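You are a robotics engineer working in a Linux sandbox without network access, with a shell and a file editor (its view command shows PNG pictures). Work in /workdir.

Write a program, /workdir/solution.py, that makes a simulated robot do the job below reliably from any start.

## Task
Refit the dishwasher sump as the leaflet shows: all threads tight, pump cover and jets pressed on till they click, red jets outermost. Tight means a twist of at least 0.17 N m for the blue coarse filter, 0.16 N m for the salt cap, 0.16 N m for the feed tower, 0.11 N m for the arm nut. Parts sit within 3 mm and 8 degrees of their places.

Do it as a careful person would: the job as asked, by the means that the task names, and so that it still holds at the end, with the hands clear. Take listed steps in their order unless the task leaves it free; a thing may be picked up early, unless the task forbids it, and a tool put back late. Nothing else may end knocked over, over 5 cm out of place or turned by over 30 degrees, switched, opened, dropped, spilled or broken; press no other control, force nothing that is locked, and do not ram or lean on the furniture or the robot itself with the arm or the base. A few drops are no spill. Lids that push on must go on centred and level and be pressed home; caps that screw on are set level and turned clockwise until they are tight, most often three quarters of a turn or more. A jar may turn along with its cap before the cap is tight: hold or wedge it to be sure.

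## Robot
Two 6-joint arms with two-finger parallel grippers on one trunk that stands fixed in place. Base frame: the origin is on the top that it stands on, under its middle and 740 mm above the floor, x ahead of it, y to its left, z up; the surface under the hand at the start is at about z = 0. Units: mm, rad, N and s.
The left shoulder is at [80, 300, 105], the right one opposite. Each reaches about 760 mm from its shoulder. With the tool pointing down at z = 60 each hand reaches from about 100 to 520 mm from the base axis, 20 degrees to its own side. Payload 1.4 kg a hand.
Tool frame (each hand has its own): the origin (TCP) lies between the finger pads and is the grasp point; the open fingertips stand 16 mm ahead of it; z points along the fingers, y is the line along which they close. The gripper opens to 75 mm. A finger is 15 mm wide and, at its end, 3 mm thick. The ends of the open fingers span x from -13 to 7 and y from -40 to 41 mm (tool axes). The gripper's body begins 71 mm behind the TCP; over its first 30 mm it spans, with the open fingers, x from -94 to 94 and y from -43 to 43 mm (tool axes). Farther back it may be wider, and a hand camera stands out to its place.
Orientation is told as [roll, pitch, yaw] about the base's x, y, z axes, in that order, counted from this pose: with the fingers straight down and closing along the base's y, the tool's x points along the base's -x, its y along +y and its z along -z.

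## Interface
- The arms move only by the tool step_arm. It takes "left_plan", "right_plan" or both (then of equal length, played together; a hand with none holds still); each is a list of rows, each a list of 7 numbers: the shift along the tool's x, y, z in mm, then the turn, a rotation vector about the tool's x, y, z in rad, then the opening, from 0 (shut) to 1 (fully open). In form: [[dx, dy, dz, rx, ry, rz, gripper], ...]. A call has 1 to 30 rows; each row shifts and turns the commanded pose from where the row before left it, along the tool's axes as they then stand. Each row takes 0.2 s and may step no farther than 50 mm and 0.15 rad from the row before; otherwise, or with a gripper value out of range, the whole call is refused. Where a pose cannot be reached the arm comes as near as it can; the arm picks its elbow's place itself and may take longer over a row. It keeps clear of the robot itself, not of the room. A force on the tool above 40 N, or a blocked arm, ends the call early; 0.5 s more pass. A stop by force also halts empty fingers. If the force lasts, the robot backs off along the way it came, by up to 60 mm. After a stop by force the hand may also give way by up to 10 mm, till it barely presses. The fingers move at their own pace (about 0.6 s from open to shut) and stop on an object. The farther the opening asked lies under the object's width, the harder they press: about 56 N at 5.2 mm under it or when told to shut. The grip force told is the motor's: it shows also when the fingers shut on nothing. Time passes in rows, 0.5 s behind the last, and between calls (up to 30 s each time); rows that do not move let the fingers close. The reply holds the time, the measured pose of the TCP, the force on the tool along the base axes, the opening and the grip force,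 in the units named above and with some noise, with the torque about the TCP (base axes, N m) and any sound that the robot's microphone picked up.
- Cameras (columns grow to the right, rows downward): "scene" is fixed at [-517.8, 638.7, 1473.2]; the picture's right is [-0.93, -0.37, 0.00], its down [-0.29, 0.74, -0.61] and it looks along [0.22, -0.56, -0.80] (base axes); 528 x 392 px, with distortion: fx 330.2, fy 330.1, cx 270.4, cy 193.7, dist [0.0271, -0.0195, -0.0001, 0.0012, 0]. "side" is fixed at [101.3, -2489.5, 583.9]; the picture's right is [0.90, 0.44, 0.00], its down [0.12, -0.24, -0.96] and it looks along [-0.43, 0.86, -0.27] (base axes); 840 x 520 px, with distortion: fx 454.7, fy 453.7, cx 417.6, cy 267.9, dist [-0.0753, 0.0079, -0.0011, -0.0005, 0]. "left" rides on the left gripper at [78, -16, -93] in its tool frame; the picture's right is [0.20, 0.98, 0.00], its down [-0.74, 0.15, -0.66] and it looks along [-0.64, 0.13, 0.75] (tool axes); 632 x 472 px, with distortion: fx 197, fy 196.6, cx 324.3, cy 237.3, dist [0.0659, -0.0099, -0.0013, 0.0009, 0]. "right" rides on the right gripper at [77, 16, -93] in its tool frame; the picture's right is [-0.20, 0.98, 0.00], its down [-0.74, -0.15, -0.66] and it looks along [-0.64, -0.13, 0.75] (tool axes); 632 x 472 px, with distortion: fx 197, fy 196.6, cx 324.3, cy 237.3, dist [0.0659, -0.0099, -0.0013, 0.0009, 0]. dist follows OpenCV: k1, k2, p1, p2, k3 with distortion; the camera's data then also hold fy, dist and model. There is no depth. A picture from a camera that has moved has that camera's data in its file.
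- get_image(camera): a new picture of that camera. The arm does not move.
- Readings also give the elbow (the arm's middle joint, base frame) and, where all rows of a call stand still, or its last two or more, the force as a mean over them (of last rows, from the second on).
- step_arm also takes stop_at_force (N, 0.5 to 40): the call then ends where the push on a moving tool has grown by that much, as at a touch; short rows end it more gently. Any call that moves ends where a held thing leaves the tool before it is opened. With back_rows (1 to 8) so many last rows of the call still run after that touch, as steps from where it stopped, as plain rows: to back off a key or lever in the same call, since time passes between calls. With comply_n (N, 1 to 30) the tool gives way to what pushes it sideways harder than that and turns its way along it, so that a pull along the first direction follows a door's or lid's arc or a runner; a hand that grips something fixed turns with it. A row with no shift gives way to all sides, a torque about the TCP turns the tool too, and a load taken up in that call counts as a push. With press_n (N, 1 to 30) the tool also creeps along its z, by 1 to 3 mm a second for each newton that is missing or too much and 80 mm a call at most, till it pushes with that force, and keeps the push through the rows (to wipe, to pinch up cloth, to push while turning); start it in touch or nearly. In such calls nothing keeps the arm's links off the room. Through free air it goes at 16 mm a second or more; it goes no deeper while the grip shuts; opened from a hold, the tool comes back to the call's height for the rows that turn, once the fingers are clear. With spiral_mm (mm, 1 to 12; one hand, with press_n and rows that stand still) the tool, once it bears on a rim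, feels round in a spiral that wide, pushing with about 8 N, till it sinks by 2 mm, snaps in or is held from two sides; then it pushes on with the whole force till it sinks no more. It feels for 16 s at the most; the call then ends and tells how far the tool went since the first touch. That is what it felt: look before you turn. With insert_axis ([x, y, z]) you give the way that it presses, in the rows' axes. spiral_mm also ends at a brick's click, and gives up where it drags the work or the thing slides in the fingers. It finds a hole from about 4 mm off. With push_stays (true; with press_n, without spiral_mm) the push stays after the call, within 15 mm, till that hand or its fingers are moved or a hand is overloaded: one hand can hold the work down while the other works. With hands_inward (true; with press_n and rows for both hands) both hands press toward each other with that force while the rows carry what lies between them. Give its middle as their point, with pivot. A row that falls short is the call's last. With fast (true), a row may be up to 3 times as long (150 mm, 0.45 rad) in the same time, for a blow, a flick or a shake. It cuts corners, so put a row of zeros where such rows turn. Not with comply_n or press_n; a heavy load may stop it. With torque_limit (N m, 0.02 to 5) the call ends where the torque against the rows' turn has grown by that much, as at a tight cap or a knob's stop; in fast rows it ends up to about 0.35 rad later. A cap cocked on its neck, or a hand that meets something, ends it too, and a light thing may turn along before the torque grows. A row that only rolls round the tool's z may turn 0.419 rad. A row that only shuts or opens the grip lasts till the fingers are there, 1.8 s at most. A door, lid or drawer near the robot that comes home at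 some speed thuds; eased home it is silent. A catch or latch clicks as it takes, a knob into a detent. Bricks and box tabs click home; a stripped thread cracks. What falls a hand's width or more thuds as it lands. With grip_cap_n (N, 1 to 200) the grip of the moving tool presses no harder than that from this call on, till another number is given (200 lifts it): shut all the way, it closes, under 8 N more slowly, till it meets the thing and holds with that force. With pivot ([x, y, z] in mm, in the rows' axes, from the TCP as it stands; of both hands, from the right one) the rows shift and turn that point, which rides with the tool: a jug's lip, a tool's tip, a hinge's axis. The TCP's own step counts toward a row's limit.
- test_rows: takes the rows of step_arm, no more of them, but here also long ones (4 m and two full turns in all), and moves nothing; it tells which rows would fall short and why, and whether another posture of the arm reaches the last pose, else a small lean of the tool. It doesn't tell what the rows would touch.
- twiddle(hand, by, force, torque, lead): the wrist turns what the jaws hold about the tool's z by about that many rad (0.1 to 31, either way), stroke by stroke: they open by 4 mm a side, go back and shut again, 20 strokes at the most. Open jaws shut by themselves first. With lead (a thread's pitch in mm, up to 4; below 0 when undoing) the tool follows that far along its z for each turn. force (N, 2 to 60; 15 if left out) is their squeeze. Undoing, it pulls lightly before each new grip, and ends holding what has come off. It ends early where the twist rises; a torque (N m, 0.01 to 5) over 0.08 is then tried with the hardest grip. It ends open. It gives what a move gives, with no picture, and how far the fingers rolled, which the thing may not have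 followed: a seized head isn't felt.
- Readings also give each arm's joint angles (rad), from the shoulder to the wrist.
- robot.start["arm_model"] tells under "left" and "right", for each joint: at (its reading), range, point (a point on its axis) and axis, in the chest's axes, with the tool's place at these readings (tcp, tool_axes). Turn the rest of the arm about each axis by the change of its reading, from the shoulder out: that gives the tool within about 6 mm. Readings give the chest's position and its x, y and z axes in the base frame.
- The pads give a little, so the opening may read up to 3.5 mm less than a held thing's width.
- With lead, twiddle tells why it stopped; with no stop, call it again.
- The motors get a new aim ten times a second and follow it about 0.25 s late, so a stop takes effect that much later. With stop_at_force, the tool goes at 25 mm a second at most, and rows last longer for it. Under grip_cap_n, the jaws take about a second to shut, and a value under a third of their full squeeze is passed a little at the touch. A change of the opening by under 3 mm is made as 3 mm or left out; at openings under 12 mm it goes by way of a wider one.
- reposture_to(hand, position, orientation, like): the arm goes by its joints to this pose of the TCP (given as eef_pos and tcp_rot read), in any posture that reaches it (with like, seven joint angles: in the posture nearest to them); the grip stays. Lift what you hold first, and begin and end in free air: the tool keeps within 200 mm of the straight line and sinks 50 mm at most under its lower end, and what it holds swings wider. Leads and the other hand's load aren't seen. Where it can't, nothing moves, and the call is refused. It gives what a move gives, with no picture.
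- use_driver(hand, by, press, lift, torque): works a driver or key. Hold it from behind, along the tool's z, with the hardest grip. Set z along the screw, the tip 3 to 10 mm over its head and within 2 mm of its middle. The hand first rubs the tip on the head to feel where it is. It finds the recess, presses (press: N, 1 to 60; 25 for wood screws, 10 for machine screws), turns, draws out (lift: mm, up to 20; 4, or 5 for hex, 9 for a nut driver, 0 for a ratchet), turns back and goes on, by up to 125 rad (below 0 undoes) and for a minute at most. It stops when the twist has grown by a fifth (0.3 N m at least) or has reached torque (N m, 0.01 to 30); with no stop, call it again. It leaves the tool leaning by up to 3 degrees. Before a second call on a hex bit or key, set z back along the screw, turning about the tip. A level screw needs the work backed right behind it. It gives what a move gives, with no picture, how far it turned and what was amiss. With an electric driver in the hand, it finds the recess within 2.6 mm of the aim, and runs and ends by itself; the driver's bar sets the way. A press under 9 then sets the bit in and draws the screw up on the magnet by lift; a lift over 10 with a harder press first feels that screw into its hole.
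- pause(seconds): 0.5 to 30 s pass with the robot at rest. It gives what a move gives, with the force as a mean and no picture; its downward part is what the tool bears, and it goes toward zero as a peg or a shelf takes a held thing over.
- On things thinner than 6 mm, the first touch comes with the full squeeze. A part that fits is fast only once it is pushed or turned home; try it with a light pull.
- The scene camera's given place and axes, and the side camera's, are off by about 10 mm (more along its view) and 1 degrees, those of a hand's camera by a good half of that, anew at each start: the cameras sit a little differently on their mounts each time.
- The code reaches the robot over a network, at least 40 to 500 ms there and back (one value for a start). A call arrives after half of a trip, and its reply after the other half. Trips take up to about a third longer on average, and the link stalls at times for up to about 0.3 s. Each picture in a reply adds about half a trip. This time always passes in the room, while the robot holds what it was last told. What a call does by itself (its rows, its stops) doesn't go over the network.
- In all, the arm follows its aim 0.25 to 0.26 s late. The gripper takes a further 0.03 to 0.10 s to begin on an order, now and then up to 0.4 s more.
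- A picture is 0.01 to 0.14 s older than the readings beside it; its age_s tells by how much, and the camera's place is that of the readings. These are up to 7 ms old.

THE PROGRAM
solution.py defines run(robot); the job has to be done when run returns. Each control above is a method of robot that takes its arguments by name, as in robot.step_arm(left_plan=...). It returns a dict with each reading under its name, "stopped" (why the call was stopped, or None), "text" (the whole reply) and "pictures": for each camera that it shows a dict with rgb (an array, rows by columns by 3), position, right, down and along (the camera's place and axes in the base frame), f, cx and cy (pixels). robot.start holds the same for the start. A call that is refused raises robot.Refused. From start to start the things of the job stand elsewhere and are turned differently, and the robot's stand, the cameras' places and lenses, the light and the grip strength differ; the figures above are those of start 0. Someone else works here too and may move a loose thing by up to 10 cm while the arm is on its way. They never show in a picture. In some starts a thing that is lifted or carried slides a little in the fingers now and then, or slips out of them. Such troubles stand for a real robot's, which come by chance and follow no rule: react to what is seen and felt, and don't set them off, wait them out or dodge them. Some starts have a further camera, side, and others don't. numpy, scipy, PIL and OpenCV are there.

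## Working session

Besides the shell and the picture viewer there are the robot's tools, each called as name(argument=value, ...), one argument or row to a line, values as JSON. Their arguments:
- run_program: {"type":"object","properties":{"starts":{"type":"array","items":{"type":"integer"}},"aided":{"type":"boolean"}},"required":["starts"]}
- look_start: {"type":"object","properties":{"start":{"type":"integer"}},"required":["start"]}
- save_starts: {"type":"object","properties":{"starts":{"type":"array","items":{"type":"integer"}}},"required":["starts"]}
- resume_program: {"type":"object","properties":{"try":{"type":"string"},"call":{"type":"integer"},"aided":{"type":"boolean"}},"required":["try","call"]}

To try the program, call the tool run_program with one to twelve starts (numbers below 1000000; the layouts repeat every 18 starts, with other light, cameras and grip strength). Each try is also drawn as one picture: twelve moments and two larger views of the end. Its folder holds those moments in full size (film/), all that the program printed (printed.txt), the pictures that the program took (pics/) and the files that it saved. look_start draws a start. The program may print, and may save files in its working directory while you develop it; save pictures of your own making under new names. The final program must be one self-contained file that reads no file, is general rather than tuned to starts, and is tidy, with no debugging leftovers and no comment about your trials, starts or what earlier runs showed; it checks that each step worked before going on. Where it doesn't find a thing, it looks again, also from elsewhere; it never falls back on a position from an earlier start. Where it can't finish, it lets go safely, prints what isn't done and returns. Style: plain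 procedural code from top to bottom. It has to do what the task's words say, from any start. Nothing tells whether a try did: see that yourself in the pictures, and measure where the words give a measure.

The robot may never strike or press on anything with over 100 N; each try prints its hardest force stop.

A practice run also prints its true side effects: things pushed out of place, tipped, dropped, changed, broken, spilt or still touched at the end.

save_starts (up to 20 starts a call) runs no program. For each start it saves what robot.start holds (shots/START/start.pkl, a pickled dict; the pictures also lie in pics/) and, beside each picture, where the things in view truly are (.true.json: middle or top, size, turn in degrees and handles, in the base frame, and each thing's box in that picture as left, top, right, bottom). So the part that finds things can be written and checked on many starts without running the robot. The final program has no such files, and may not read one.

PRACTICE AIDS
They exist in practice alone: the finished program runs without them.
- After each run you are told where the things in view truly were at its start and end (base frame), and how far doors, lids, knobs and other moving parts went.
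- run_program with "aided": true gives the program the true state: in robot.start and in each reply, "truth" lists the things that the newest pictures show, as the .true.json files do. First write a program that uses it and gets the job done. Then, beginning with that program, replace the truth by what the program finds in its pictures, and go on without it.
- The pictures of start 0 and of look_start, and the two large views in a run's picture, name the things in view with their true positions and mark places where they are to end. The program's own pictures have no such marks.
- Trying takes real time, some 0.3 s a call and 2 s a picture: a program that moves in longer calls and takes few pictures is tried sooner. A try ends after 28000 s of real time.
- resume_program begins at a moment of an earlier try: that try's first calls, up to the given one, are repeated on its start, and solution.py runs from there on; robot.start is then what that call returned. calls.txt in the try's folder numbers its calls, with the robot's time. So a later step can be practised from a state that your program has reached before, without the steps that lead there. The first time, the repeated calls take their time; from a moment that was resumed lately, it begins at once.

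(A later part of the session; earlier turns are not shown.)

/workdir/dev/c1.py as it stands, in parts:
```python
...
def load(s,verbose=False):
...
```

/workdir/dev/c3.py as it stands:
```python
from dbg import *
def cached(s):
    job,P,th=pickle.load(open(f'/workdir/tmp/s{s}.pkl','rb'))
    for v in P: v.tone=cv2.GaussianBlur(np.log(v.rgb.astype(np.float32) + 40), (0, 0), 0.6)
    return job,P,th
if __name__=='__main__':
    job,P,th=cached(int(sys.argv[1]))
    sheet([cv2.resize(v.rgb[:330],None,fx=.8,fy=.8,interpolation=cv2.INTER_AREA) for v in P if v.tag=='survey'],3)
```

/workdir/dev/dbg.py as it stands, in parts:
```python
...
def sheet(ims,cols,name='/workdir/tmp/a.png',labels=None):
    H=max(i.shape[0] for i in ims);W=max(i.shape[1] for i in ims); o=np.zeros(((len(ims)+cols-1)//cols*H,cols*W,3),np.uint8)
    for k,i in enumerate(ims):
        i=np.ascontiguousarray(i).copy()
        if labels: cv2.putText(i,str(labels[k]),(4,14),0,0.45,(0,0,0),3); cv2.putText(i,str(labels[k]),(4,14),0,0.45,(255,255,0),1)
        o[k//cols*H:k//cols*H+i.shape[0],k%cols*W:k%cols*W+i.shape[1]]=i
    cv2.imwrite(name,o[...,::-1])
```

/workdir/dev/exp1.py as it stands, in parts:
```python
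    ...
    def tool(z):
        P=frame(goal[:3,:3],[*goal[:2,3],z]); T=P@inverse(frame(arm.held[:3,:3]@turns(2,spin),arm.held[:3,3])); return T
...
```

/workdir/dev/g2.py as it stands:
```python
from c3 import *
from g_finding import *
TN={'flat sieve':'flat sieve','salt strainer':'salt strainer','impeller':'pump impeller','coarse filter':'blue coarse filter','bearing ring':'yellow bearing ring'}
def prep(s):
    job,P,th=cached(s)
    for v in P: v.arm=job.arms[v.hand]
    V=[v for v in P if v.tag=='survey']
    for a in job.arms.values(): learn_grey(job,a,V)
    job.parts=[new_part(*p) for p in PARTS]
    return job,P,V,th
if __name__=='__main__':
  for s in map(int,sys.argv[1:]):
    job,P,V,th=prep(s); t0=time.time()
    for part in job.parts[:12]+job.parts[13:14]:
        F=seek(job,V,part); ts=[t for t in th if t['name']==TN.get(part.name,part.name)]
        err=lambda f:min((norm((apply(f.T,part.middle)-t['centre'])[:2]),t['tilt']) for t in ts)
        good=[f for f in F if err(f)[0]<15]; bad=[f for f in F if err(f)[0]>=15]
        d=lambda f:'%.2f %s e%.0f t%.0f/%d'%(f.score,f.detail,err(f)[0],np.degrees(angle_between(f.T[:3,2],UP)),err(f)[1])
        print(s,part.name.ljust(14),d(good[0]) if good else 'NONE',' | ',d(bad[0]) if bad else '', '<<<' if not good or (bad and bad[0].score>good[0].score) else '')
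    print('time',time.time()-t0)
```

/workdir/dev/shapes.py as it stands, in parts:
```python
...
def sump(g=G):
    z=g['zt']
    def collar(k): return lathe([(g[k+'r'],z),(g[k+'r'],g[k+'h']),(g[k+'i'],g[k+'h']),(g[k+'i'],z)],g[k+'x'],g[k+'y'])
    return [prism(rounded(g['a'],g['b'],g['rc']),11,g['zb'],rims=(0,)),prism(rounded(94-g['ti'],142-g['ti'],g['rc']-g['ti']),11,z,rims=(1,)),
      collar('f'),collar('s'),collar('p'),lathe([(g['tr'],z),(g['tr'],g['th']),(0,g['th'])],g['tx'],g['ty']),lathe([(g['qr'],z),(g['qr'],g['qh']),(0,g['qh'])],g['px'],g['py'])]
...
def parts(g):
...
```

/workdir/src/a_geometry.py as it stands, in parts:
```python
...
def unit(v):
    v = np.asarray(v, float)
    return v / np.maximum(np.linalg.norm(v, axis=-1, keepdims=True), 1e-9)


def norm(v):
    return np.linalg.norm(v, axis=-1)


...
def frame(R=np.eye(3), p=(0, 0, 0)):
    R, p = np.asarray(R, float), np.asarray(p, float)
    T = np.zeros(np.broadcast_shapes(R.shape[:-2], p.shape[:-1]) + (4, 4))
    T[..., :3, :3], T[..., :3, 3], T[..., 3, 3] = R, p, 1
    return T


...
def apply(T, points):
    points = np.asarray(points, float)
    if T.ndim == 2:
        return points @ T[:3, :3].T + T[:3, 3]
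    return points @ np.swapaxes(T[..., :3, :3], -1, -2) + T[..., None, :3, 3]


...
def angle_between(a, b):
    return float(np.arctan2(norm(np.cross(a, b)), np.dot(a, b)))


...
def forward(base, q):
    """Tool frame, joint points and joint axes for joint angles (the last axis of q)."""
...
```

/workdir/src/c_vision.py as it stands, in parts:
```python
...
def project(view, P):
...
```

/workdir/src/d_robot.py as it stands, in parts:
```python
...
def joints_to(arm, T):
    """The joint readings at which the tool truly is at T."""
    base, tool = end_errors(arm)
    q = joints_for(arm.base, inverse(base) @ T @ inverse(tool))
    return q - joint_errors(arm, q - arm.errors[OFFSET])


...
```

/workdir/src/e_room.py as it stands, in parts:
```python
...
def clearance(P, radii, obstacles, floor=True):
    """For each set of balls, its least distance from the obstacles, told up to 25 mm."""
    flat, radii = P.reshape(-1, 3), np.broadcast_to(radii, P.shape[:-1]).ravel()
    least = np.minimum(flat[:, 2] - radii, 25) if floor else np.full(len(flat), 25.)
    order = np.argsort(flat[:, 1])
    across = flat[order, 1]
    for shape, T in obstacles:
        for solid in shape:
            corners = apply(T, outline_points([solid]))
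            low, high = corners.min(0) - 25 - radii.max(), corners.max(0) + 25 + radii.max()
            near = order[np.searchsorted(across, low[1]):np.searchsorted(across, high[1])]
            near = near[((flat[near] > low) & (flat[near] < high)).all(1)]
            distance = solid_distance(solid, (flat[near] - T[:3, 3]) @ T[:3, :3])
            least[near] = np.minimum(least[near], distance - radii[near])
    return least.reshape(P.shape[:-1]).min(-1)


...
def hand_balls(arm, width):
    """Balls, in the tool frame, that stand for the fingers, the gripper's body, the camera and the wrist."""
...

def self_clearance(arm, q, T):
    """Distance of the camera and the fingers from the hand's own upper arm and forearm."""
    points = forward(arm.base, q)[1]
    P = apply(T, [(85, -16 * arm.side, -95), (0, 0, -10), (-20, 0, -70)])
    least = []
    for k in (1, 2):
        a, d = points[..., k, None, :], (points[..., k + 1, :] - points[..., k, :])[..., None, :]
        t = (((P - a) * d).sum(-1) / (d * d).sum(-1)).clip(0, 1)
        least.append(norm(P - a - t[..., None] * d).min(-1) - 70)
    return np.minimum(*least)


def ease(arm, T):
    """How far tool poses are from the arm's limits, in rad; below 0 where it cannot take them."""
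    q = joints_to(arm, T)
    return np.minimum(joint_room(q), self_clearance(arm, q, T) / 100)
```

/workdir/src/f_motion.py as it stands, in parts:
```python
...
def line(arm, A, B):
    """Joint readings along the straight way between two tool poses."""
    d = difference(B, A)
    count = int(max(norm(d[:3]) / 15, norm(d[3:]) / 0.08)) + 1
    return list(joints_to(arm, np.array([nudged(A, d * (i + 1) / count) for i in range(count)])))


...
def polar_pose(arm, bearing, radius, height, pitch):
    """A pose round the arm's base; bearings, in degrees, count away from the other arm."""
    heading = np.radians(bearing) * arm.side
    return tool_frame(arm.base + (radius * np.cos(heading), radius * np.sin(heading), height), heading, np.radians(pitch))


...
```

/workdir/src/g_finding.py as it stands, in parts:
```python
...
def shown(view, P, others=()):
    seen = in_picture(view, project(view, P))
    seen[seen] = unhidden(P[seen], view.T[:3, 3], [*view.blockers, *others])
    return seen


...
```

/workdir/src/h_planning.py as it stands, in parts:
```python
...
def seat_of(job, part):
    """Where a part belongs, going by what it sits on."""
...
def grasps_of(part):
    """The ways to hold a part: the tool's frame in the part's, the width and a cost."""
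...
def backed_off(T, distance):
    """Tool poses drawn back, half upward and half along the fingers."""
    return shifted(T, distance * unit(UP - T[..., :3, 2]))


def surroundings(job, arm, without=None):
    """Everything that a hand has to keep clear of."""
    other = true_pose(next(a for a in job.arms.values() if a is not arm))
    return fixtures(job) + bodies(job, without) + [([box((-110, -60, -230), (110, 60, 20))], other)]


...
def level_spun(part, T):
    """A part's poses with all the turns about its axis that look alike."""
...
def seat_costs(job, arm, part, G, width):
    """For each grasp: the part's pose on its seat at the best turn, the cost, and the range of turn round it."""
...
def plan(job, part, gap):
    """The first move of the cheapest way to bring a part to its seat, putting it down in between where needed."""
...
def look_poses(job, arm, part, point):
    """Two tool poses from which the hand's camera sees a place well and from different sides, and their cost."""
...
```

run_program(
  starts=[8,9],
  aided=true,
)

```text
start 8: the program ran to its end; ended at 36 s after 450 calls; force stops 0; side effects: none; picture: runs/014_start8/film.png
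truly, at the start (base frame, mm): pump impeller middle [154.0, 20.0, 14.0], turned 127.0 degrees; flat sieve middle [433.0, 195.0, 19.0], turned -90.0 degrees; fine filter middle [473.0, 318.0, 32.0], turned 30.0 degrees; salt strainer middle [373.0, -219.0, 24.0], turned 87.0 degrees; yellow bearing ring middle [253.0, 195.0, 26.0], turned -90.0 degrees; spray arm middle [166.0, -316.0, 13.0], turned -99.0 degrees; pump cover middle [248.0, -25.0, 28.0], turned 87.0 degrees; blue coarse filter middle [343.0, 351.0, 37.0], turned 170.0 degrees; salt cap middle [326.0, -355.0, 27.0], turned 180.0 degrees; feed tower middle [333.0, 215.0, 63.0], turned -90.0 degrees; arm nut middle [194.0, 211.0, 10.0], turned -159.0 degrees; red jet middle [428.0, -210.0, 20.0], turned 145.0 degrees; green jet middle [485.0, -388.0, 20.0], turned 116.0 degrees; red jet middle [483.0, -324.0, 20.0], turned 36.0 degrees; dishwasher sump middle [400.0, -40.0, 32.0], turned -90.0 degrees; beige work board middle [358.0, -40.0, 11.0], turned -90.0 degrees
truly, at the end (base frame, mm): pump impeller middle [154.0, 20.0, 14.0], turned 127.0 degrees; flat sieve middle [433.0, 195.0, 19.0], turned -90.0 degrees; fine filter middle [473.0, 318.0, 32.0], turned 30.0 degrees; salt strainer middle [373.0, -219.0, 24.0], turned 87.0 degrees; yellow bearing ring middle [253.0, 195.0, 26.0], turned -90.0 degrees; spray arm middle [166.0, -316.0, 13.0], turned -99.0 degrees; pump cover middle [248.0, -25.0, 28.0], turned 87.0 degrees; blue coarse filter middle [343.0, 351.0, 37.0], turned 170.0 degrees; salt cap middle [326.0, -355.0, 27.0], turned 180.0 degrees; feed tower middle [333.0, 215.0, 63.0], turned -90.0 degrees; arm nut middle [194.0, 211.0, 10.0], turned -159.0 degrees; red jet middle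 [428.0, -210.0, 20.0], turned 145.0 degrees; green jet middle [485.0, -388.0, 20.0], turned 116.0 degrees; red jet middle [483.0, -324.0, 20.0], turned 36.0 degrees; dishwasher sump middle [400.0, -40.0, 32.0], turned -90.0 degrees; beige work board middle [358.0, -40.0, 11.0], turned -90.0 degrees
450 136.9348738193512

start 9: the program ran to its end; ended at 85 s after 450 calls; force stops 0; side effects: none; picture: runs/014_start9/film.png
truly, at the start (base frame, mm): pump impeller middle [171.0, 58.0, 14.0], turned 110.0 degrees; flat sieve middle [432.0, 308.0, 19.0], turned 95.0 degrees; fine filter middle [436.0, 492.0, 27.0], turned -69.0 degrees; salt strainer middle [348.0, -116.0, 24.0], turned -10.0 degrees; yellow bearing ring middle [253.0, 295.0, 26.0], turned -90.0 degrees; spray arm middle [246.0, 60.0, 24.0], turned -90.0 degrees; pump cover middle [251.0, -193.0, 28.0], turned 141.0 degrees; blue coarse filter middle [326.0, 473.0, 37.0], turned -173.0 degrees; salt cap middle [507.0, -357.0, 22.0], turned -42.0 degrees; feed tower middle [333.0, 315.0, 63.0], turned -90.0 degrees; red jet middle [492.0, -158.0, 20.0], turned -155.0 degrees; green jet middle [348.0, -209.0, 20.0], turned -46.0 degrees; green jet middle [411.0, -251.0, 20.0], turned -47.0 degrees; red jet middle [404.0, -298.0, 20.0], turned -149.0 degrees; dishwasher sump middle [400.0, 60.0, 32.0], turned -90.0 degrees; red tea towel middle [366.0, -531.0, 25.0], its own corners [[510.0, -547.0, 1.0], [363.0, -467.0, 3.0], [269.0, -610.0, 1.0], [381.0, -602.0, 1.0]], 21% lying open
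truly, at the end (base frame, mm): pump impeller middle [171.0, 58.0, 14.0], turned 110.0 degrees; flat sieve middle [432.0, 308.0, 19.0], turned 95.0 degrees; fine filter middle [436.0, 492.0, 27.0], turned -69.0 degrees; salt strainer middle [348.0, -116.0, 24.0], turned -10.0 degrees; yellow bearing ring middle [253.0, 295.0, 26.0], turned -90.0 degrees; spray arm middle [246.0, 60.0, 24.0], turned -90.0 degrees; pump cover middle [251.0, -193.0, 28.0], turned 141.0 degrees; blue coarse filter middle [326.0, 473.0, 37.0], turned -173.0 degrees; salt cap middle [507.0, -357.0, 22.0], turned -42.0 degrees; feed tower middle [333.0, 315.0, 63.0], turned -90.0 degrees; red jet middle [492.0, -158.0, 20.0], turned -155.0 degrees; green jet middle [348.0, -209.0, 20.0], turned -46.0 degrees; green jet middle [411.0, -251.0, 20.0], turned -47.0 degrees; red jet middle [404.0, -298.0, 20.0], turned -149.0 degrees; dishwasher sump middle [400.0, 60.0, 32.0], turned -90.0 degrees; red tea towel middle [366.0, -531.0, 25.0], its own corners [[510.0, -547.0, 1.0], [363.0, -467.0, 3.0], [269.0, -610.0, 1.0], [381.0, -602.0, 1.0]], 21% lying open
450 189.1981189250946
```

```bash
cd /workdir/dev; cat > pr2.py <<'E'
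from dbg import *
import re,collections
D=sum([pickle.load(open(f'../runs/014_start{s}/probe.pkl','rb')) for s in (8,9)],[])
c=collections.Counter(re.sub(r'[-\d.]+','#',d[4])[:200] for d in D)
for k,v in c.most_common(12): print(v,k)
print([d[4] for d in D if 'body' in d[4]][:3])
E
python pr2.py
```

```text
593 every row is in reach
62 right hand would fall short: row # (row #: the arm would meet the robot's body; short by # mm and # rad; no clear posture reaches the last pose from here; it does with the tool turned by [#, #, #] rad
50 left hand would fall short: row # (row #: the arm would meet the robot's body; short by # mm and # rad; no clear posture reaches the last pose from here; it does with the tool turned by [#, #, #] rad 
38 right hand would fall short: row #, # (row #: the arm would meet the robot's body; short by # mm and # rad; no clear posture reaches the last pose from here)
30 right hand would fall short: row # (row #: the arm would meet the robot's body; short by # mm and # rad; no clear posture reaches the last pose from here)
29 left hand would fall short: row # (row #: the arm would meet the robot's body; short by # mm and # rad; no clear posture reaches the last pose from here)
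26 left hand would fall short: row #, # (row #: the arm would meet the robot's body; short by # mm and # rad; no clear posture reaches the last pose from here)
12 right hand would fall short: row #, # (row #: the arm would meet the robot's body; short by # mm and # rad; no clear posture reaches the last pose from here; it does with the tool turned by [#, #, #] 
9 left hand would fall short: row #, # (row #: the arm would meet the robot's body; short by # mm and # rad; no clear posture reaches the last pose from here; it does with the tool turned by [#, #, #] r
7 left hand would fall short: row #, #, # (row #: the arm would meet the robot's body; short by # mm and # rad; no clear posture reaches the last pose from here)
4 right hand would fall short: row #, #, # (row #: the arm would meet the robot's body; short by # mm and # rad; no clear posture reaches the last pose from here)
4 right hand would fall short: row #, #, #, #, #, #, # (row #: the arm would meet the robot's body; short by # mm and # rad; no clear posture reaches the last pose from here; it does with the tool turne
["right hand would fall short: row 14 (row 14: the arm would meet the robot's body; short by 19.0 mm and 0.017 rad; no clear posture reaches the last pose from here; it does with the tool turned by [-0.227, 0.087, 0.087] rad about the base axes)", "right hand would fall short: row 14 (row 14: the arm would meet the robot's body; short by 37.0 mm and 0.052 rad; no clear posture reaches the last pose from here)", "left hand would fall short: row 14 (row 14: the arm would meet the robot's body; short by 46.0 mm and 0.122 rad; no clear posture reaches the last pose from here)"]
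```

```bash
cd /workdir/dev; cat > pr3.py <<'E'
from dbg import *
from scipy.optimize import minimize
D=sum([pickle.load(open(f'../runs/014_start{s}/probe.pkl','rb')) for s in (8,9)],[])
D=[d for d in D if 'every row' in d[4] or ('body' in d[4] and '14' in d[4].split('(')[0])]
y=np.array(['body' in d[4] for d in D]); print(len(D),y.sum())
side=np.array([1 if d[0]=='left' else -1 for d in D]); base=np.array([d[1] for d in D]); q=np.array([d[2] for d in D]); op=np.array([d[3] for d in D])
T,P,A=forward(base,q)
arms={1:Record(side=1),-1:Record(side=-1)}
B=[];R=[]
for i in range(len(D)):
    b,r=hand_balls(arms[side[i]],75*op[i]); B.append(apply(T[i],b)); R.append(r)
B=np.array(B);R=np.array(R)
def seg(a,b):
    d=(b-a)[:,None]; t=(((B-a[:,None])*d).sum(-1)/(d*d).sum(-1)).clip(0,1); return norm(B-a[:,None]-t[...,None]*d)-R
nw=slice(0,-4)
F={'post':seg(base,base+UP*60).min(1),'post2':seg(base,P[:,1]).min(1),'upper':seg(P[:,1],P[:,2]).min(1),'fore':seg(P[:,2],P[:,3])[:,nw].min(1),'trunk':seg(0*base,0*base+900*UP).min(1),
 'bar':seg(base*(0,-1,0),base*(0,1,0)).min(1),'other':seg(base*(1,-1,1),base*(1,-1,1)+100*UP).min(1)}
for k,v in F.items(): print(k,'free min',np.sort(v[~y])[:6].round(0),'hits below',(v[y]<v[~y].min()).sum())
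ex=np.zeros(len(D),bool)
for k,v in F.items(): ex|=v<np.sort(v[~y])[2]
print('unexplained',(y&~ex).sum())
np.set_printoptions(precision=2)
for i in np.flatnonzero(y&~ex)[:40]: print(side[i],(T[i,:3,3]-base[i]).round(0),q[i],{k:int(v[i]) for k,v in F.items()},D[i][4].split('short by')[1][:8])
E
python pr3.py
```

```text
899 306
post free min [44. 45. 50. 52. 54. 62.] hits below 105
post2 free min [36. 36. 37. 39. 41. 41.] hits below 189
upper free min [19. 23. 29. 30. 30. 32.] hits below 120
fore free min [94. 95. 97. 98. 98. 99.] hits below 0
trunk free min [-11.  -8.  13.  16.  22.  26.] hits below 8
bar free min [51. 54. 56. 57. 58. 58.] hits below 33
other free min [129. 144. 149. 154. 154. 159.] hits below 0
unexplained 63
1 [ 86. 107.  38.] [ 1.55 -0.73  2.7   1.08  0.76  1.43] {'post': 59, 'post2': 39, 'upper': 39, 'fore': 138, 'trunk': 352, 'bar': 70, 'other': 639}  15.0 mm
1 [  42. -140.   63.] [-1.1  -0.47  2.41  1.16 -0.09 -1.22] {'post': 111, 'post2': 78, 'upper': 78, 'fore': 138, 'trunk': 105, 'bar': 103, 'other': 411}  5.0 mm 
1 [ 64. 105.  65.] [ 0.82 -0.58  2.46  1.32 -0.4  -1.71] {'post': 76, 'post2': 41, 'upper': 41, 'fore': 147, 'trunk': 352, 'bar': 131, 'other': 636}  9.0 mm 
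1 [ 109. -111.   51.] [-0.12 -0.62  2.64  1.09  0.34 -1.64] {'post': 73, 'post2': 50, 'upper': 50, 'fore': 119, 'trunk': 204, 'bar': 153, 'other': 441}  27.0 mm
-1 [  31. -119.   27.] [-0.88 -0.42  2.58  1.05  0.09 -1.  ] {'post': 63, 'post2': 41, 'upper': 41, 'fore': 131, 'trunk': 363, 'bar': 111, 'other': 651}  32.0 mm
-1 [ 54. -88.  95.] [-0.46 -0.39  2.33  1.41  0.17 -0.67] {'post': 86, 'post2': 61, 'upper': 61, 'fore': 105, 'trunk': 360, 'bar': 148, 'other': 637}  5.0 mm 
1 [ 84. -87.  15.] [-0.2  -0.54  2.7   1.03  0.16 -1.3 ] {'post': 70, 'post2': 53, 'upper': 55, 'fore': 128, 'trunk': 172, 'bar': 123, 'other': 429}  30.0 mm
1 [96. 46. 60.] [ 0.07 -0.61  2.5   1.39 -0.47 -1.87] {'post': 79, 'post2': 44, 'upper': 44, 'fore': 147, 'trunk': 288, 'bar': 151, 'other': 529}  25.0 mm
-1 [ 45. 199.  25.] [ 1.73 -0.4   2.61  0.83  0.22 -1.99] {'post': 103, 'post2': 86, 'upper': 87, 'fore': 126, 'trunk': 90, 'bar': 57, 'other': 363}  4.0 mm 
-1 [  93. -179.   99.] [-1.62 -1.1   2.78  0.55 -0.77 -0.5 ] {'post': 55, 'post2': 42, 'upper': 50, 'fore': 134, 'trunk': 327, 'bar': 103, 'other': 640}  9.0 mm 
1 [207.  13.  93.] [-0.2  -1.21  2.84  0.47 -0.39 -0.21] {'post': 65, 'post2': 53, 'upper': 61, 'fore': 136, 'trunk': 253, 'bar': 134, 'other': 545}  29.0 mm
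1 [ 47. 188.  68.] [ 2.09 -0.32  2.57  0.99  0.64 -1.41] {'post': 111, 'post2': 94, 'upper': 94, 'fore': 103, 'trunk': 388, 'bar': 125, 'other': 702}  6.0 mm 
1 [ 56. 117.  22.] [ 1.5  -0.33  2.54  1.    0.09 -0.87] {'post': 92, 'post2': 71, 'upper': 71, 'fore': 132, 'trunk': 391, 'bar': 143, 'other': 662}  29.0 mm
1 [105.  84.  58.] [ 1.23 -0.58  2.54  1.2   0.17 -1.44] {'post': 84, 'post2': 53, 'upper': 53, 'fore': 128, 'trunk': 368, 'bar': 144, 'other': 646}  13.0 mm
-1 [  64. -102.   35.] [-1.88  0.08  2.49  1.15 -0.43  0.58] {'post': 66, 'post2': 48, 'upper': 51, 'fore': 114, 'trunk': 368, 'bar': 99, 'other': 662}  46.0 mm
1 [65. 97. 12.] [ 0.89 -0.59  2.67  0.98  0.17  1.11] {'post': 65, 'post2': 48, 'upper': 50, 'fore': 140, 'trunk': 365, 'bar': 110, 'other': 643}  23.0 mm
-1 [ 61. 109.  72.] [ 0.86 -0.57  2.42  1.34 -0.41 -1.71] {'post': 101, 'post2': 66, 'upper': 66, 'fore': 148, 'trunk': 154, 'bar': 118, 'other': 430}  5.0 mm 
1 [ 70. -82. 100.] [-1.09 -0.71  2.37  1.43 -0.4  -1.41] {'post': 93, 'post2': 55, 'upper': 55, 'fore': 145, 'trunk': 138, 'bar': 134, 'other': 442}  8.0 mm 
-1 [ 99. 117.  30.] [ 1.48 -0.37  2.6   1.    0.29 -1.29] {'post': 100, 'post2': 81, 'upper': 81, 'fore': 122, 'trunk': 118, 'bar': 76, 'other': 403}  20.0 mm
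1 [169. -70. 108.] [-1.28 -0.92  2.71  1.12 -0.74  1.91] {'post': 60, 'post2': 39, 'upper': 39, 'fore': 98, 'trunk': 188, 'bar': 141, 'other': 463}  23.0 mm
-1 [ 27. 103.  23.] [ 0.72  0.13  2.41  1.15 -0.27  0.4 ] {'post': 64, 'post2': 61, 'upper': 68, 'fore': 120, 'trunk': 160, 'bar': 64, 'other': 423}  19.0 mm
-1 [114. -63.  56.] [-0.99 -0.59  2.54  1.25 -0.62 -1.65] {'post': 79, 'post2': 49, 'upper': 49, 'fore': 144, 'trunk': 347, 'bar': 134, 'other': 616}  18.0 mm
-1 [ 75. 313.  26.] [ 1.56  0.31  1.91  0.96  0.17 -1.34] {'post': 273, 'post2': 251, 'upper': 219, 'fore': 128, 'trunk': 20, 'bar': 75, 'other': 214}  12.0 mm
1 [ 120. -106.   78.] [-1.59 -0.5   2.57  1.18 -0.53  1.34] {'post': 86, 'post2': 60, 'upper': 60, 'fore': 109, 'trunk': 130, 'bar': 103, 'other': 428}  8.0 mm 
1 [ 99. -19.   8.] [-0.73  0.04  2.49  1.05 -0.21  0.42] {'post': 72, 'post2': 37, 'upper': 33, 'fore': 126, 'trunk': 220, 'bar': 130, 'other': 444}  18.0 mm
-1 [94. 20. 89.] [-0.46 -0.7   2.45  1.44 -0.11  1.2 ] {'post': 77, 'post2': 43, 'upper': 43, 'fore': 125, 'trunk': 246, 'bar': 154, 'other': 510}  29.0 mm
1 [  56. -154.  102.] [-1.84 -0.61  2.43  1.25 -0.84 -1.47] {'post': 121, 'post2': 84, 'upper': 84, 'fore': 134, 'trunk': 126, 'bar': 82, 'other': 411}  58.0 mm
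-1 [114. -85.  67.] [ 0.46 -0.23  2.62  1.2   0.64 -0.89] {'post': 77, 'post2': 59, 'upper': 59, 'fore': 103, 'trunk': 239, 'bar': 147, 'other': 491}  9.0 mm 
-1 [ 76. 228.  79.] [ 1.72 -0.1   2.25  1.05  0.43 -1.44] {'post': 166, 'post2': 140, 'upper': 140, 'fore': 115, 'trunk': 22, 'bar': 99, 'other': 309}  7.0 mm 
1 [ 45. 116.  87.] [ 0.63 -0.66  2.45  1.39 -0.66 -1.64] {'post': 79, 'post2': 38, 'upper': 38, 'fore': 139, 'trunk': 340, 'bar': 136, 'other': 612}  7.0 mm 
-1 [105. -43.  78.] [-0.81 -0.47  2.39  1.29 -0.08  0.83] {'post': 86, 'post2': 56, 'upper': 56, 'fore': 124, 'trunk': 302, 'bar': 157, 'other': 569}  4.0 mm 
-1 [ 84. -67. 101.] [-1.46 -0.4   2.36  1.45 -0.28  0.78] {'post': 92, 'post2': 65, 'upper': 63, 'fore': 108, 'trunk': 364, 'bar': 164, 'other': 640}  4.0 mm 
1 [ 71. -85.  97.] [-0.69 -0.74  2.39  1.35  0.36  1.19] {'post': 90, 'post2': 51, 'upper': 51, 'fore': 135, 'trunk': 182, 'bar': 133, 'other': 459}  4.0 mm 
1 [ 92. -68.  62.] [-0.97 -0.64  2.5   1.27  0.04  1.38] {'post': 81, 'post2': 46, 'upper': 46, 'fore': 134, 'trunk': 178, 'bar': 132, 'other': 439}  14.0 mm
1 [112.   6.  83.] [-0.24 -0.55  2.39  1.3   0.01  0.89] {'post': 73, 'post2': 42, 'upper': 42, 'fore': 121, 'trunk': 249, 'bar': 149, 'other': 507}  4.0 mm 
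-1 [  28. -106.   95.] [-1.33 -0.69  2.37  1.38 -0.26 -1.27] {'post': 93, 'post2': 57, 'upper': 57, 'fore': 134, 'trunk': 358, 'bar': 145, 'other': 661}  9.0 mm 
1 [175.  63.  10.] [ 0.76 -0.76  2.89  0.46  0.65  0.77] {'post': 56, 'post2': 53, 'upper': 64, 'fore': 142, 'trunk': 360, 'bar': 98, 'other': 638}  43.0 mm
-1 [  86. -121.   21.] [-0.75 -0.5   2.6   1.07 -0.06 -1.97] {'post': 64, 'post2': 39, 'upper': 39, 'fore': 137, 'trunk': 337, 'bar': 138, 'other': 618}  15.0 mm
-1 [148. 115.  94.] [ 0.17 -0.87  2.61  0.81 -0.73 -0.79] {'post': 61, 'post2': 39, 'upper': 39, 'fore': 139, 'trunk': 231, 'bar': 142, 'other': 479}  9.0 mm 
-1 [ 70. 102.  43.] [ 1.46  0.16  2.28  1.26  0.26 -0.38] {'post': 100, 'post2': 77, 'upper': 49, 'fore': 114, 'trunk': 51, 'bar': 67, 'other': 322}  20.0 mm
```

```bash
cd /workdir/dev; cat > pr4.py <<'E'
exec(open('pr3.py').read().split('arms={1')[0])
from scipy.optimize import least_squares
names='fr fx fz bx1 bx2 by bz br cx cz cr wr barx barh bary postr posth upr upo shr shl trunk'.split()
p0=np.array([10,0,0,-70,-20,25,-85,25,75,-95,28,40,50,30,380,40,60,35,0,35,30,20.])
def hand(p):
    fr,fx,fz,bx1,bx2,by,bz,br,cx,cz,cr,wr=p[:12]; n=len(D); w=75*op/2; o=np.ones(n)
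    L=[(fx*o,s*w,fz*o,fr*o) for s in(1,-1)]+[(x*o,s*by*o,bz*o,br*o) for x in(bx1,bx2) for s in (1,-1)]+[(cx*o,-16*side,cz*o,cr*o)]+[(-44*o,0*o,z*o,wr*o) for z in(-130,-170,-215)]
    L=np.array(L).transpose(2,0,1); return apply(T,L[...,:3]),L[...,3]
def dist(p):
    B,R=hand(p); barx,barh,bary,postr,posth,upr,upo,shr,shl,trunk=p[12:]
    def seg(a,b):
        d=(b-a)[:,None]; t=(((B-a[:,None])*d).sum(-1)/(d*d).sum(-1)).clip(0,1); return norm(B-a[:,None]-t[...,None]*d)-R
    bar=norm(np.stack([(B[...,0]-barx).clip(0),(B[...,2]-barh).clip(0),(abs(B[...,1])-bary).clip(0)],-1))-R
    return np.stack([bar,seg(base,base+UP*posth)-postr,seg(P[:,1],P[:,2])-upr,seg(P[:,1]-shl*A[:,1],P[:,1]+shl*A[:,1])-shr,seg(0*base,0*base+900*UP)-trunk],1)
def res(p,s):
    d=dist(p).reshape(len(D),-1); m=-s*np.log(np.exp(-d/s).sum(1))
    return np.r_[np.sqrt(2*np.logaddexp(0,np.where(y,m,-m)/s)),(p-p0)/25]
p=p0
for s in (4,2,1.2): p=least_squares(res,p,args=(s,),loss='soft_l1',f_scale=2,diff_step=1e-3,x_scale=10).x
d=dist(p); m=d.min((1,2)); print(dict(zip(names,p.round().tolist())))
print('false free',np.sort(m[y])[::-1][:25],'\nfalse hit',np.sort(m[~y])[:25])
import collections; print(collections.Counter(np.unravel_index(d[i].argmin(),d[i].shape) for i in np.flatnonzero(y)).most_common(20))
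E
python pr4.py | sed 's/np.int64//g'
```

```text
899 306
{'fr': 12.0, 'fx': 10.0, 'fz': 3.0, 'bx1': -85.0, 'bx2': -2.0, 'by': 53.0, 'bz': -64.0, 'br': 17.0, 'cx': 82.0, 'cz': -130.0, 'cr': 18.0, 'wr': 40.0, 'barx': 45.0, 'barh': 55.0, 'bary': 402.0, 'postr': 59.0, 'posth': 64.0, 'upr': 47.0, 'upo': -0.0, 'shr': 21.0, 'shl': 31.0, 'trunk': 20.0}
false free [24.3 13.7  8.9  7.5  5.4  5.1  4.6  4.1  2.6  2.1  2.1  2.   1.4  0.9  0.9  0.6  0.6 -0.1 -0.8 -0.9 -1.  -1.  -1.5 -1.5 -1.8] 
false hit [-31.1 -22.3 -16.3 -10.1  -6.4  -5.8  -5.1  -4.5  -4.   -3.3  -2.9  -1.5  -1.5  -1.5  -1.2  -1.   -0.4  -0.3  -0.3  -0.1   0.4   1.6   1.9   1.9   2. ]
[(((2), (6)), 68), (((2), (4)), 49), (((2), (5)), 43), (((1), (5)), 12), (((1), (6)), 11), (((2), (2)), 11), (((1), (0)), 11), (((1), (4)), 10), (((1), (1)), 9), (((4), (9)), 9), (((2), (7)), 8), (((0), (2)), 8), (((0), (6)), 8), (((1), (3)), 7), (((2), (0)), 6), (((3), (6)), 5), (((4), (6)), 5), (((2), (3)), 5), (((0), (3)), 4), (((4), (8)), 4)]
```

```bash
cd /workdir; python - <<'E'
s=open('src/e_room.py').read()
a=s.index('def self_clearance'); b=s.index('def ease')
s=s[:a]+'''def self_clearance(arm, q, T):
    """Distance of the hand from its own upper arm and foot, the beam that carries the arms, and the trunk."""
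    balls = np.array([(10, 25, 3, 13), (10, -25, 3, 13), (82, -16 * arm.side, -130, 18), (-44, 0, -130, 40), (-44, 0, -215, 40)]
                     + [(x, y, -64, 17) for x in (-85, -2) for y in (-53, 53)])
    P, points = apply(T, balls[:, :3]), forward(arm.base, q)[1]
    least = norm(np.maximum(np.abs(P) - (45, 402, 55), 0))
    for a, b, radius in ((points[..., 1:2, :], points[..., 2:3, :], 47), (arm.base, arm.base + 64 * UP, 59), (0 * UP, 900 * UP, 20)):
        t = (((P - a) * (b - a)).sum(-1) / ((b - a) ** 2).sum(-1)).clip(0, 1)
        least = np.minimum(least, norm(P - a - t[..., None] * (b - a)) - radius)
    return (least - balls[:, 3]).min(-1)


'''+s[b:]
open('src/e_room.py','w').write(s)
E
cd dev; cat > pr5.py <<'E'
exec(open('pr3.py').read().split('arms={1')[0])
m=np.array([self_clearance(Record(base=base[i],side=side[i]),q[i],T[i]) for i in range(len(D))])
print('false free',np.sort(m[y])[::-1][:25],'\nfalse hit',np.sort(m[~y])[:25])
E
python pr5.py
cat > p1.py <<'E'
from dbg import *
from h_planning import *
J=pickle.load(open('../tmp/jobs.pkl','rb'))
def home(arm): arm.q=joints_to(arm,polar_pose(arm,45,280,240,20))
for s in map(int,sys.argv[1:]):
    job=J[s]
    for a in job.arms.values(): home(a); a.load=None; a.opening=a.width=75
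    nip=[-68.2,68.2,-125.4,125.4]
    for part in job.parts:
        if part.kind=='jet': part.nipple=nip.pop(0)
        if part.T is None: continue
        out=''; t0=time.time()
        lc=[look_poses(job,a,part,apply(part.T,part.middle))[1] for a in job.arms.values()]
        for k in range(5):
            p=plan(job,part,7); gap=7
            if p is None: p=plan(job,part,3.5); gap=3.5
            if p is None: out+=' NONE <<<<<'; break
            lean=np.degrees(np.arctan2(-p.G[0,2],-p.G[2,2]))
            out+=' | %s%s c%.1f lean%.0f w%.0f'%(p.arm.name[0],'!'*(gap<7),p.cost,lean,p.width)
            if p.place is None:
                T,c,span=seat_costs(job,p.arm,part,p.G[None],p.width+7); part.T=T[0]; out+=' seat c%.1f span%.0f'%(c[0],np.degrees(span[0])); break
            part.T=p.place; out+=' -> %s t%.0f'%(p.place[:2,3].round(),np.degrees(angle_between(p.place[:3,2],UP)))
        if part.kind!='jet' or p is None: part.T=frame(part.T[:3,:3] if p else np.eye(3),seat_of(job,part).T[:3,3])
        print(s,part.name.ljust(14),'look',np.round(lc,1),out,'%.1fs'%(time.time()-t0))
E
python p1.py 1 4
```

```text
899 306
false free [24.  12.9  8.6  7.8  7.3  5.3  5.3  5.   3.7  1.9  1.1  0.9  0.7  0.6  0.3 -0.1 -0.8 -1.  -1.2 -1.4 -1.5 -1.6 -1.7 -1.8 -1.9] 
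false hit [-31.4 -22.1 -16.9  -9.5  -9.1  -7.   -6.   -5.9  -5.3  -4.9  -4.7  -2.3  -2.2  -1.5  -1.4  -1.4  -1.3  -0.4  -0.3   0.1   0.2   1.5   1.6   1.6   1.8]
1 flat sieve     look [0.1 0.7]  | l c2.5 lean-10 w60 seat c0.0 span0 0.3s
1 salt strainer  look [1.  0.1]  | r c2.7 lean-10 w36 seat c0.2 span0 0.5s
1 impeller       look [5.  0.2]  | r c2.8 lean-0 w14 seat c0.2 span0 0.2s
1 fine filter    look [0.4 3. ]  | l c2.6 lean-15 w46 seat c0.1 span0 0.3s
1 pump cover     look [0.5 0.4]  | r c2.5 lean-5 w51 seat c0.0 span0 0.5s
1 salt cap       look [4.1 0.4]  | r c2.5 lean-10 w53 seat c0.0 span60 0.3s
1 coarse filter  look [0.5 2. ]  | l c2.6 lean-20 w50 seat c0.1 span60 0.2s
1 feed tower     look [0.2 0.4]  | l c5.7 lean-65 w34 -> [330. 220.] t0 | l c2.8 lean-35 w34 seat c0.3 span60 1.8s
1 bearing ring   look [0.1 0.2]  | r c2.7 lean-25 w32 seat c0.2 span0 0.2s
1 spray arm      look [0.2 0.2]  | r c3.0 lean-35 w46 seat c0.4 span0 0.4s
1 arm nut        look [0.1 0.2]  | r c4.5 lean-35 w31 seat c0.3 span60 0.3sTraceback (most recent call last):
  File "/workdir/dev/p1.py", line 13, in <module>
    lc=[look_poses(job,a,part,apply(part.T,part.middle))[1] for a in job.arms.values()]
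        ~~~~~~~~~~^^^^^^^^^^^^^^^^^^^^^^^^^^^^^^^^^^^^^^
  File "/workdir/src/h_planning.py", line 200, in look_poses
    free = free[clearance(apply(T[free], balls), radii, surroundings(job, arm) + [([stud(60, -20, 25)], frame(p=point))]) > 15]
                ~~~~~~~~~^^^^^^^^^^^^^^^^^^^^^^^^^^^^^^^^^^^^^^^^^^^^^^^^^^^^^^^^^^^^^^^^^^^^^^^^^^^^^^^^^^^^^^^^^^^^^^^^
  File "/workdir/src/e_room.py", line 34, in clearance
    low, high = corners.min(0) - 25 - radii.max(), corners.max(0) + 25 + radii.max()
                                      ~~~~~~~~~^^
    return umr_maximum(a, axis, None, out, keepdims, initial, where)
ValueError: zero-size array to reduction operation maximum which has no identity
```

```bash
cd /workdir; sed -i 's/low, high = corners.min(0) - 25 - radii.max(), corners.max(0) + 25 + radii.max()/low, high = corners.min(0) - margin, corners.max(0) + margin/; s/    across = flat\[order, 1\]/    across, margin = flat[order, 1], 25 + radii.max(initial=0)/' src/e_room.py
cd dev; (python p1.py 1 2 4 5 6 7 > ../tmp/o1.txt 2>&1 & python p1.py 11 12 13 14 16 17 > ../tmp/o2.txt 2>&1; wait); cat ../tmp/o1.txt ../tmp/o2.txt | awk '{ if ($0 ~ /->|NONE|!|c[4-9]\.|c[1-9][0-9]\.|Error|File/) print }'
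```

```text
1 feed tower     look [0.2 0.4]  | l c5.7 lean-65 w34 -> [330. 220.] t0 | l c2.8 lean-35 w34 seat c0.3 span60 2.8s
1 arm nut        look [0.1 0.2]  | r c4.5 lean-35 w31 seat c0.3 span60 0.3s
2 feed tower     look [0.3 3.3]  | l c7.6 lean-90 w34 -> [396. 375.] t91 | l c3.6 lean-50 w34 seat c0.9 span45 3.0s
4 feed tower     look [0.3 6.4]  | l c5.8 lean45 w34 -> [450. 420.] t0 | l c2.6 lean-20 w34 seat c0.1 span60 3.0s
4 arm nut        look [0.5 3.4]  | l c6.1 lean25 w31 -> [190. 500.] t0 | l c2.8 lean-35 w31 seat c0.3 span60 1.1s
4 green jet      look [6.  1.8]  | r c9.3 lean-100 w16 -> [270. -69.] t90 | l c3.7 lean45 w16 seat c0.8 span0 11.2s
4 red jet        look [3.5 2.4]  NONE <<<<< 33.6s
4 red jet        look [1.8 0.6]  | r c5.6 lean-15 w16 -> [ 330. -160.] t0 | l c2.7 lean-25 w16 seat c0.2 span0 3.0s
5 feed tower     look [   1.1 1000. ]  NONE <<<<< 4.0s
5 green jet      look [2.1 0.5]  | r c9.7 lean-140 w16 -> [262. 276.] t90 | l c4.3 lean-80 w16 seat c1.5 span0 18.2s
6 feed tower     look [0.2 1.3]  | l c5.9 lean65 w34 -> [330. 300.] t0 | l c2.6 lean-15 w34 seat c0.1 span60 3.2s
6 green jet      look [4.4 0.9]  | r c4.2 lean-70 w16 seat c1.1 span0 0.5s
7 feed tower     look [   0.1 1000. ]  | l c5.6 lean40 w34 -> [450. 420.] t0 | l c2.6 lean-15 w34 seat c0.1 span60 1.9s
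7 arm nut        look [1.  3.5]  NONE <<<<< 2.6s
7 red jet        look [4.6 0.4]  | r c9.1 lean130 w16 -> [ 330. -249.] t90 | l c3.8 lean50 w16 seat c0.9 span0 16.7s
11 feed tower     look [0.2 5.7]  | l c5.7 lean-50 w34 seat c1.8 span30 0.3s
12 fine filter    look [   0.1 1000. ]  | l c7.2 lean-90 w46 -> [368. 630.] t90 | l c3.3 lean-50 w46 seat c0.6 span0 6.3s
12 arm nut        look [0.5 2.3]  | r c5.5 lean-45 w31 -> [250. 180.] t0 | l c2.7 lean-25 w31 seat c0.1 span60 1.9s
14 feed tower     look [0.2 3.6]  | l c6.4 lean-70 w34 -> [290. 440.] t0 | l c2.6 lean-15 w34 seat c0.1 span60 3.1s
14 arm nut        look [0.1 2.8]  | l c6.0 lean40 w31 -> [310. 300.] t0 | l c2.6 lean-25 w31 seat c0.1 span60 1.0s
14 green jet      look [4.3 0.6]  | r c9.9 lean-140 w16 -> [ 261. -120.] t90 | r c4.3 lean-80 w16 seat c1.5 span0 19.0s
14 red jet        look [3.4 1.8]  NONE <<<<< 26.3s
16 coarse filter  look [   0.5 1000. ]  | l c7.1 lean-90 w50 -> [417. 642.] t82 | l c3.2 lean-45 w50 seat c0.5 span60 6.3s
16 feed tower     look [   0.2 1000. ]  | l c7.1 lean-90 w34 -> [315. 514.] t91 | l c3.1 lean-45 w34 seat c0.5 span60 3.8s
16 spray arm      look [1.9 0.8]  | l c4.1 lean30 w46 seat c1.4 span0 0.7s
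16 red jet        look [1.5 1.7]  | r c8.4 lean-130 w16 -> [450. -89.] t90 | l c3.8 lean45 w16 seat c0.8 span0 10.4s
17 coarse filter  look [   0.6 1000. ]  | l c7.2 lean-110 w50 -> [292. 607.] t82 | l c3.1 lean-40 w50 seat c0.4 span60 8.1s
17 spray arm      look [1.8 0.5]  | l c5.9 lean25 w33 seat c1.7 span0 0.5s
```

```bash
cd /workdir/dev; cat > p2.py <<'E'
from dbg import *
from h_planning import *
np.set_printoptions(precision=2)
J=pickle.load(open('../tmp/jobs.pkl','rb'))
def home(arm): arm.q=joints_to(arm,polar_pose(arm,45,280,240,20))
for s,i in ((5,7),(7,10),(4,13),(4,14),(14,13),(14,14),(5,11),(5,12)):
    job=J[s]; part=job.parts[i]
    for a in job.arms.values(): home(a); a.load=None; a.opening=a.width=75
    print(s,part.name,part.T[:3,3],'axis',part.T[:3,2],'sump',job.sump[:3,3])
    gs=grasps_of(part); G=np.array([g.T for g in gs])
    for arm in job.arms.values():
        T=(level_spun(part,part.T[None])[:,None]@G[None,:,None])[0]; T=T.reshape(-1,4,4)
        balls,rad=hand_balls(arm,gs[0].width+7)
        e=ease(arm,T); e2=ease(arm,backed_off(T,40)); c=clearance(apply(T,balls),rad,surroundings(job,arm,part))
        v=np.minimum(np.minimum(e,e2)*100-5,c); k=v.argmax()
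        print('  ',arm.name,'ease %.2f %.2f clear %.1f'%(e[k],e2[k],c[k]),joints_to(arm,T[k]),'z',T[k,:3,2],'y',T[k,:3,1],'self',self_clearance(arm,joints_to(arm,T[k]),T[k]).round())
E
python p2.py
```

```text
5 feed tower [589.42 710.48  18.4 ] axis [-0.97  0.23 -0.03] sump [406.98 166.62   0.  ]
   left ease 0.20 0.19 clear -2.5 [0.8  1.13 0.65 0.79 0.48 0.98] z [ 0.69  0.04 -0.72] y [0.22 0.94 0.26] self 188.0
   right ease -0.19 -0.19 clear -13.9 [ 1.11  1.58  0.26 -0.03 -0.02  1.45] z [ 0.4   0.88 -0.25] y [0.04 0.26 0.97] self 415.0
7 arm nut [141.21 315.96   0.  ] axis [0. 0. 1.] sump [393.21  63.96  -0.  ]
   left ease 0.04 0.14 clear 3.1 [ 0.38  0.19  2.36  1.16  0.08 -0.11] z [-0.5  -0.29 -0.82] y [-0.5   0.87  0.  ] self 4.0
   right ease -0.05 -0.05 clear 2.6 [ 1.24  1.21  0.56  1.01 -0.57  2.11] z [-0.41  0.41 -0.82] y [0.71 0.71 0.  ] self 64.0
4 red jet [ 527.33 -156.92   15.26] axis [ 0.7   0.16 -0.7 ] sump [403.63  62.48   0.  ]
   left ease 0.08 0.04 clear -4.9 [-0.85  1.21  0.53  0.89 -0.51 -1.91] z [ 0.66 -0.01 -0.75] y [-0.7   0.36 -0.62] self 178.0
   right ease 0.88 0.86 clear -3.0 [ 0.27  0.38  2.12 -0.2   0.16  1.08] z [ 0.78  0.02 -0.62] y [0.48 0.62 0.62] self 176.0
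4 red jet [ 485.63 -250.52   11.  ] axis [0. 0. 1.] sump [403.63  62.48   0.  ]
   left ease 0.08 0.28 clear -14.3 [-0.94  1.23  0.53  0.45 -0.12 -0.1 ] z [ 0.58 -0.58 -0.57] y [0.71 0.71 0.  ] self 183.0
   right ease 0.29 0.14 clear 4.8 [ 0.21  0.72  1.23  1.25 -0.03 -1.36] z [ 0.  0. -1.] y [-1.  0.  0.] self 163.0
14 red jet [408.46 -88.22  11.  ] axis [0. 0. 1.] sump [396.46 107.78   0.  ]
   left ease 0.61 0.48 clear 4.5 [-0.9   0.81  1.06  0.92 -0.39 -0.91] z [ 0.5   0.   -0.87] y [0. 1. 0.] self 182.0
   right ease 0.28 0.13 clear 4.8 [ 0.49  0.77  1.12  1.25 -0.03  0.37] z [ 0.  0. -1.] y [0. 1. 0.] self 142.0
14 red jet [ 511.58 -244.22    8.  ] axis [-0.01  1.    0.  ] sump [396.46 107.78   0.  ]
   left ease 0.35 0.50 clear -13.3 [-0.95  1.15  0.8   0.24 -0.14  0.86] z [ 0.59 -0.57 -0.58] y [0.71 0.01 0.71] self 191.0
   right ease 0.62 0.61 clear -3.8 [ 0.27  0.59  1.51  0.8   0.04 -1.44] z [ 0.26  0.   -0.97] y [-0.97 -0.01 -0.26] self 173.0
5 green jet [ 523.52 -199.61   15.26] axis [ 0.72  0.03 -0.7 ] sump [406.98 166.62   0.  ]
   left ease 0.13 0.12 clear -3.1 [-0.83  1.12  0.82  0.51 -0.25 -1.93] z [ 0.62 -0.31 -0.72] y [-0.68  0.23 -0.69] self 179.0
   right ease 0.63 0.49 clear 5.4 [0.22 0.74 1.21 0.91 0.07 0.12] z [ 0.27  0.01 -0.96] y [-0.04  1.    0.  ] self 183.0
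5 green jet [304.98 -69.38  11.  ] axis [0. 0. 1.] sump [406.98 166.62   0.  ]
   left ease 0.26 0.16 clear 4.8 [-1.09  0.69  1.26  1.23  0.01  1.8 ] z [-0. -0. -1.] y [ 0.26 -0.97  0.  ] self 149.0
   right ease 0.51 0.36 clear 4.8 [0.72 0.42 1.68 1.03 0.02 0.4 ] z [ 0.  0. -1.] y [-0.26  0.97  0.  ] self 152.0
```

```bash
cd /workdir/dev; cat > p3.py <<'E'
from g2 import *
ims=[]
for s,name,c in ((4,'red jet',(530,-158)),(14,'red jet',(515,-233)),(5,'feed tower',(532,716)),(7,'arm nut',(148,312))):
    job,P,V,th=prep(s)
    v=min([v for v in P if v.tag==name],key=lambda v:norm(v.tool[:2,3]-c))
    im=v.rgb.copy()
    for so in (LEAFLET,BOARD,TOWEL):
        pts=apply(job.sump,so.points)
        for i,a in enumerate(pts):
            for b in pts[:i]:
                if (np.abs(a-b)>1).sum()==1 or (so is LEAFLET and abs(a[1]-b[1])<1):
                    for u in project(v,np.linspace(a,b,80)): cv2.circle(im,tuple(u.astype(int).tolist()),1,(255,0,255),-1)
    ims.append(im)
sheet(ims,2)
E
python p3.py
```

```text
(no output)
```

View /workdir/tmp/a.png

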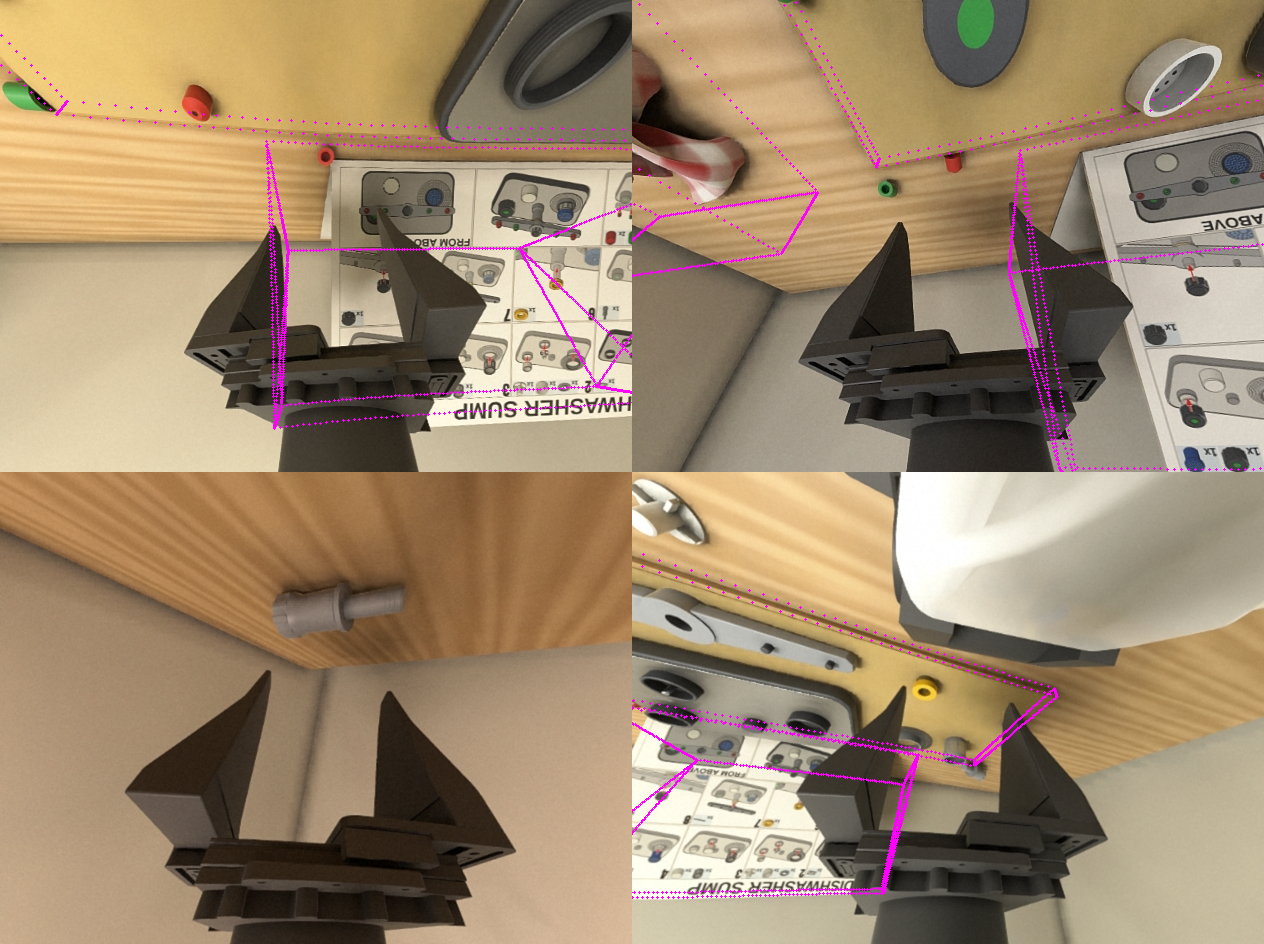

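```bash
cd /workdir/dev; cat > p4.py <<'E'
from g2 import *
from scipy.optimize import least_squares
# rectify survey views onto the leaflet's supposed plane
ims=[];L=[]
for s in (1,2,4,5,6,7,11,12,13,14,16,17):
    job,P,V,th=prep(s)
    u,w=np.meshgrid(np.arange(300,-300,-1.5),np.arange(400,-40,-1.5)); d=unit([190,0,265])
    X=np.array([137,0,0])+u[...,None]*EY+w[...,None]*d; W=apply(job.sump,X.reshape(-1,3))
    v=max(V,key=lambda v:shown(v,W[::97]).mean()); uv=project(v,W).reshape(*u.shape,2).astype(np.float32)
    im=cv2.remap(v.rgb,uv[...,0],uv[...,1],cv2.INTER_LINEAR)
    for yy in (-220,220): cv2.line(im,(int((300-yy)/1.5),0),(int((300-yy)/1.5),300),(255,0,255),1)
    for ww in (0,320): cv2.line(im,(0,int((400-ww)/1.5)),(400,int((400-ww)/1.5)),(255,0,255),1)
    ims.append(im);L.append(s)
sheet(ims,3,labels=L)
E
python p4.py
```

```text
(no output)
```

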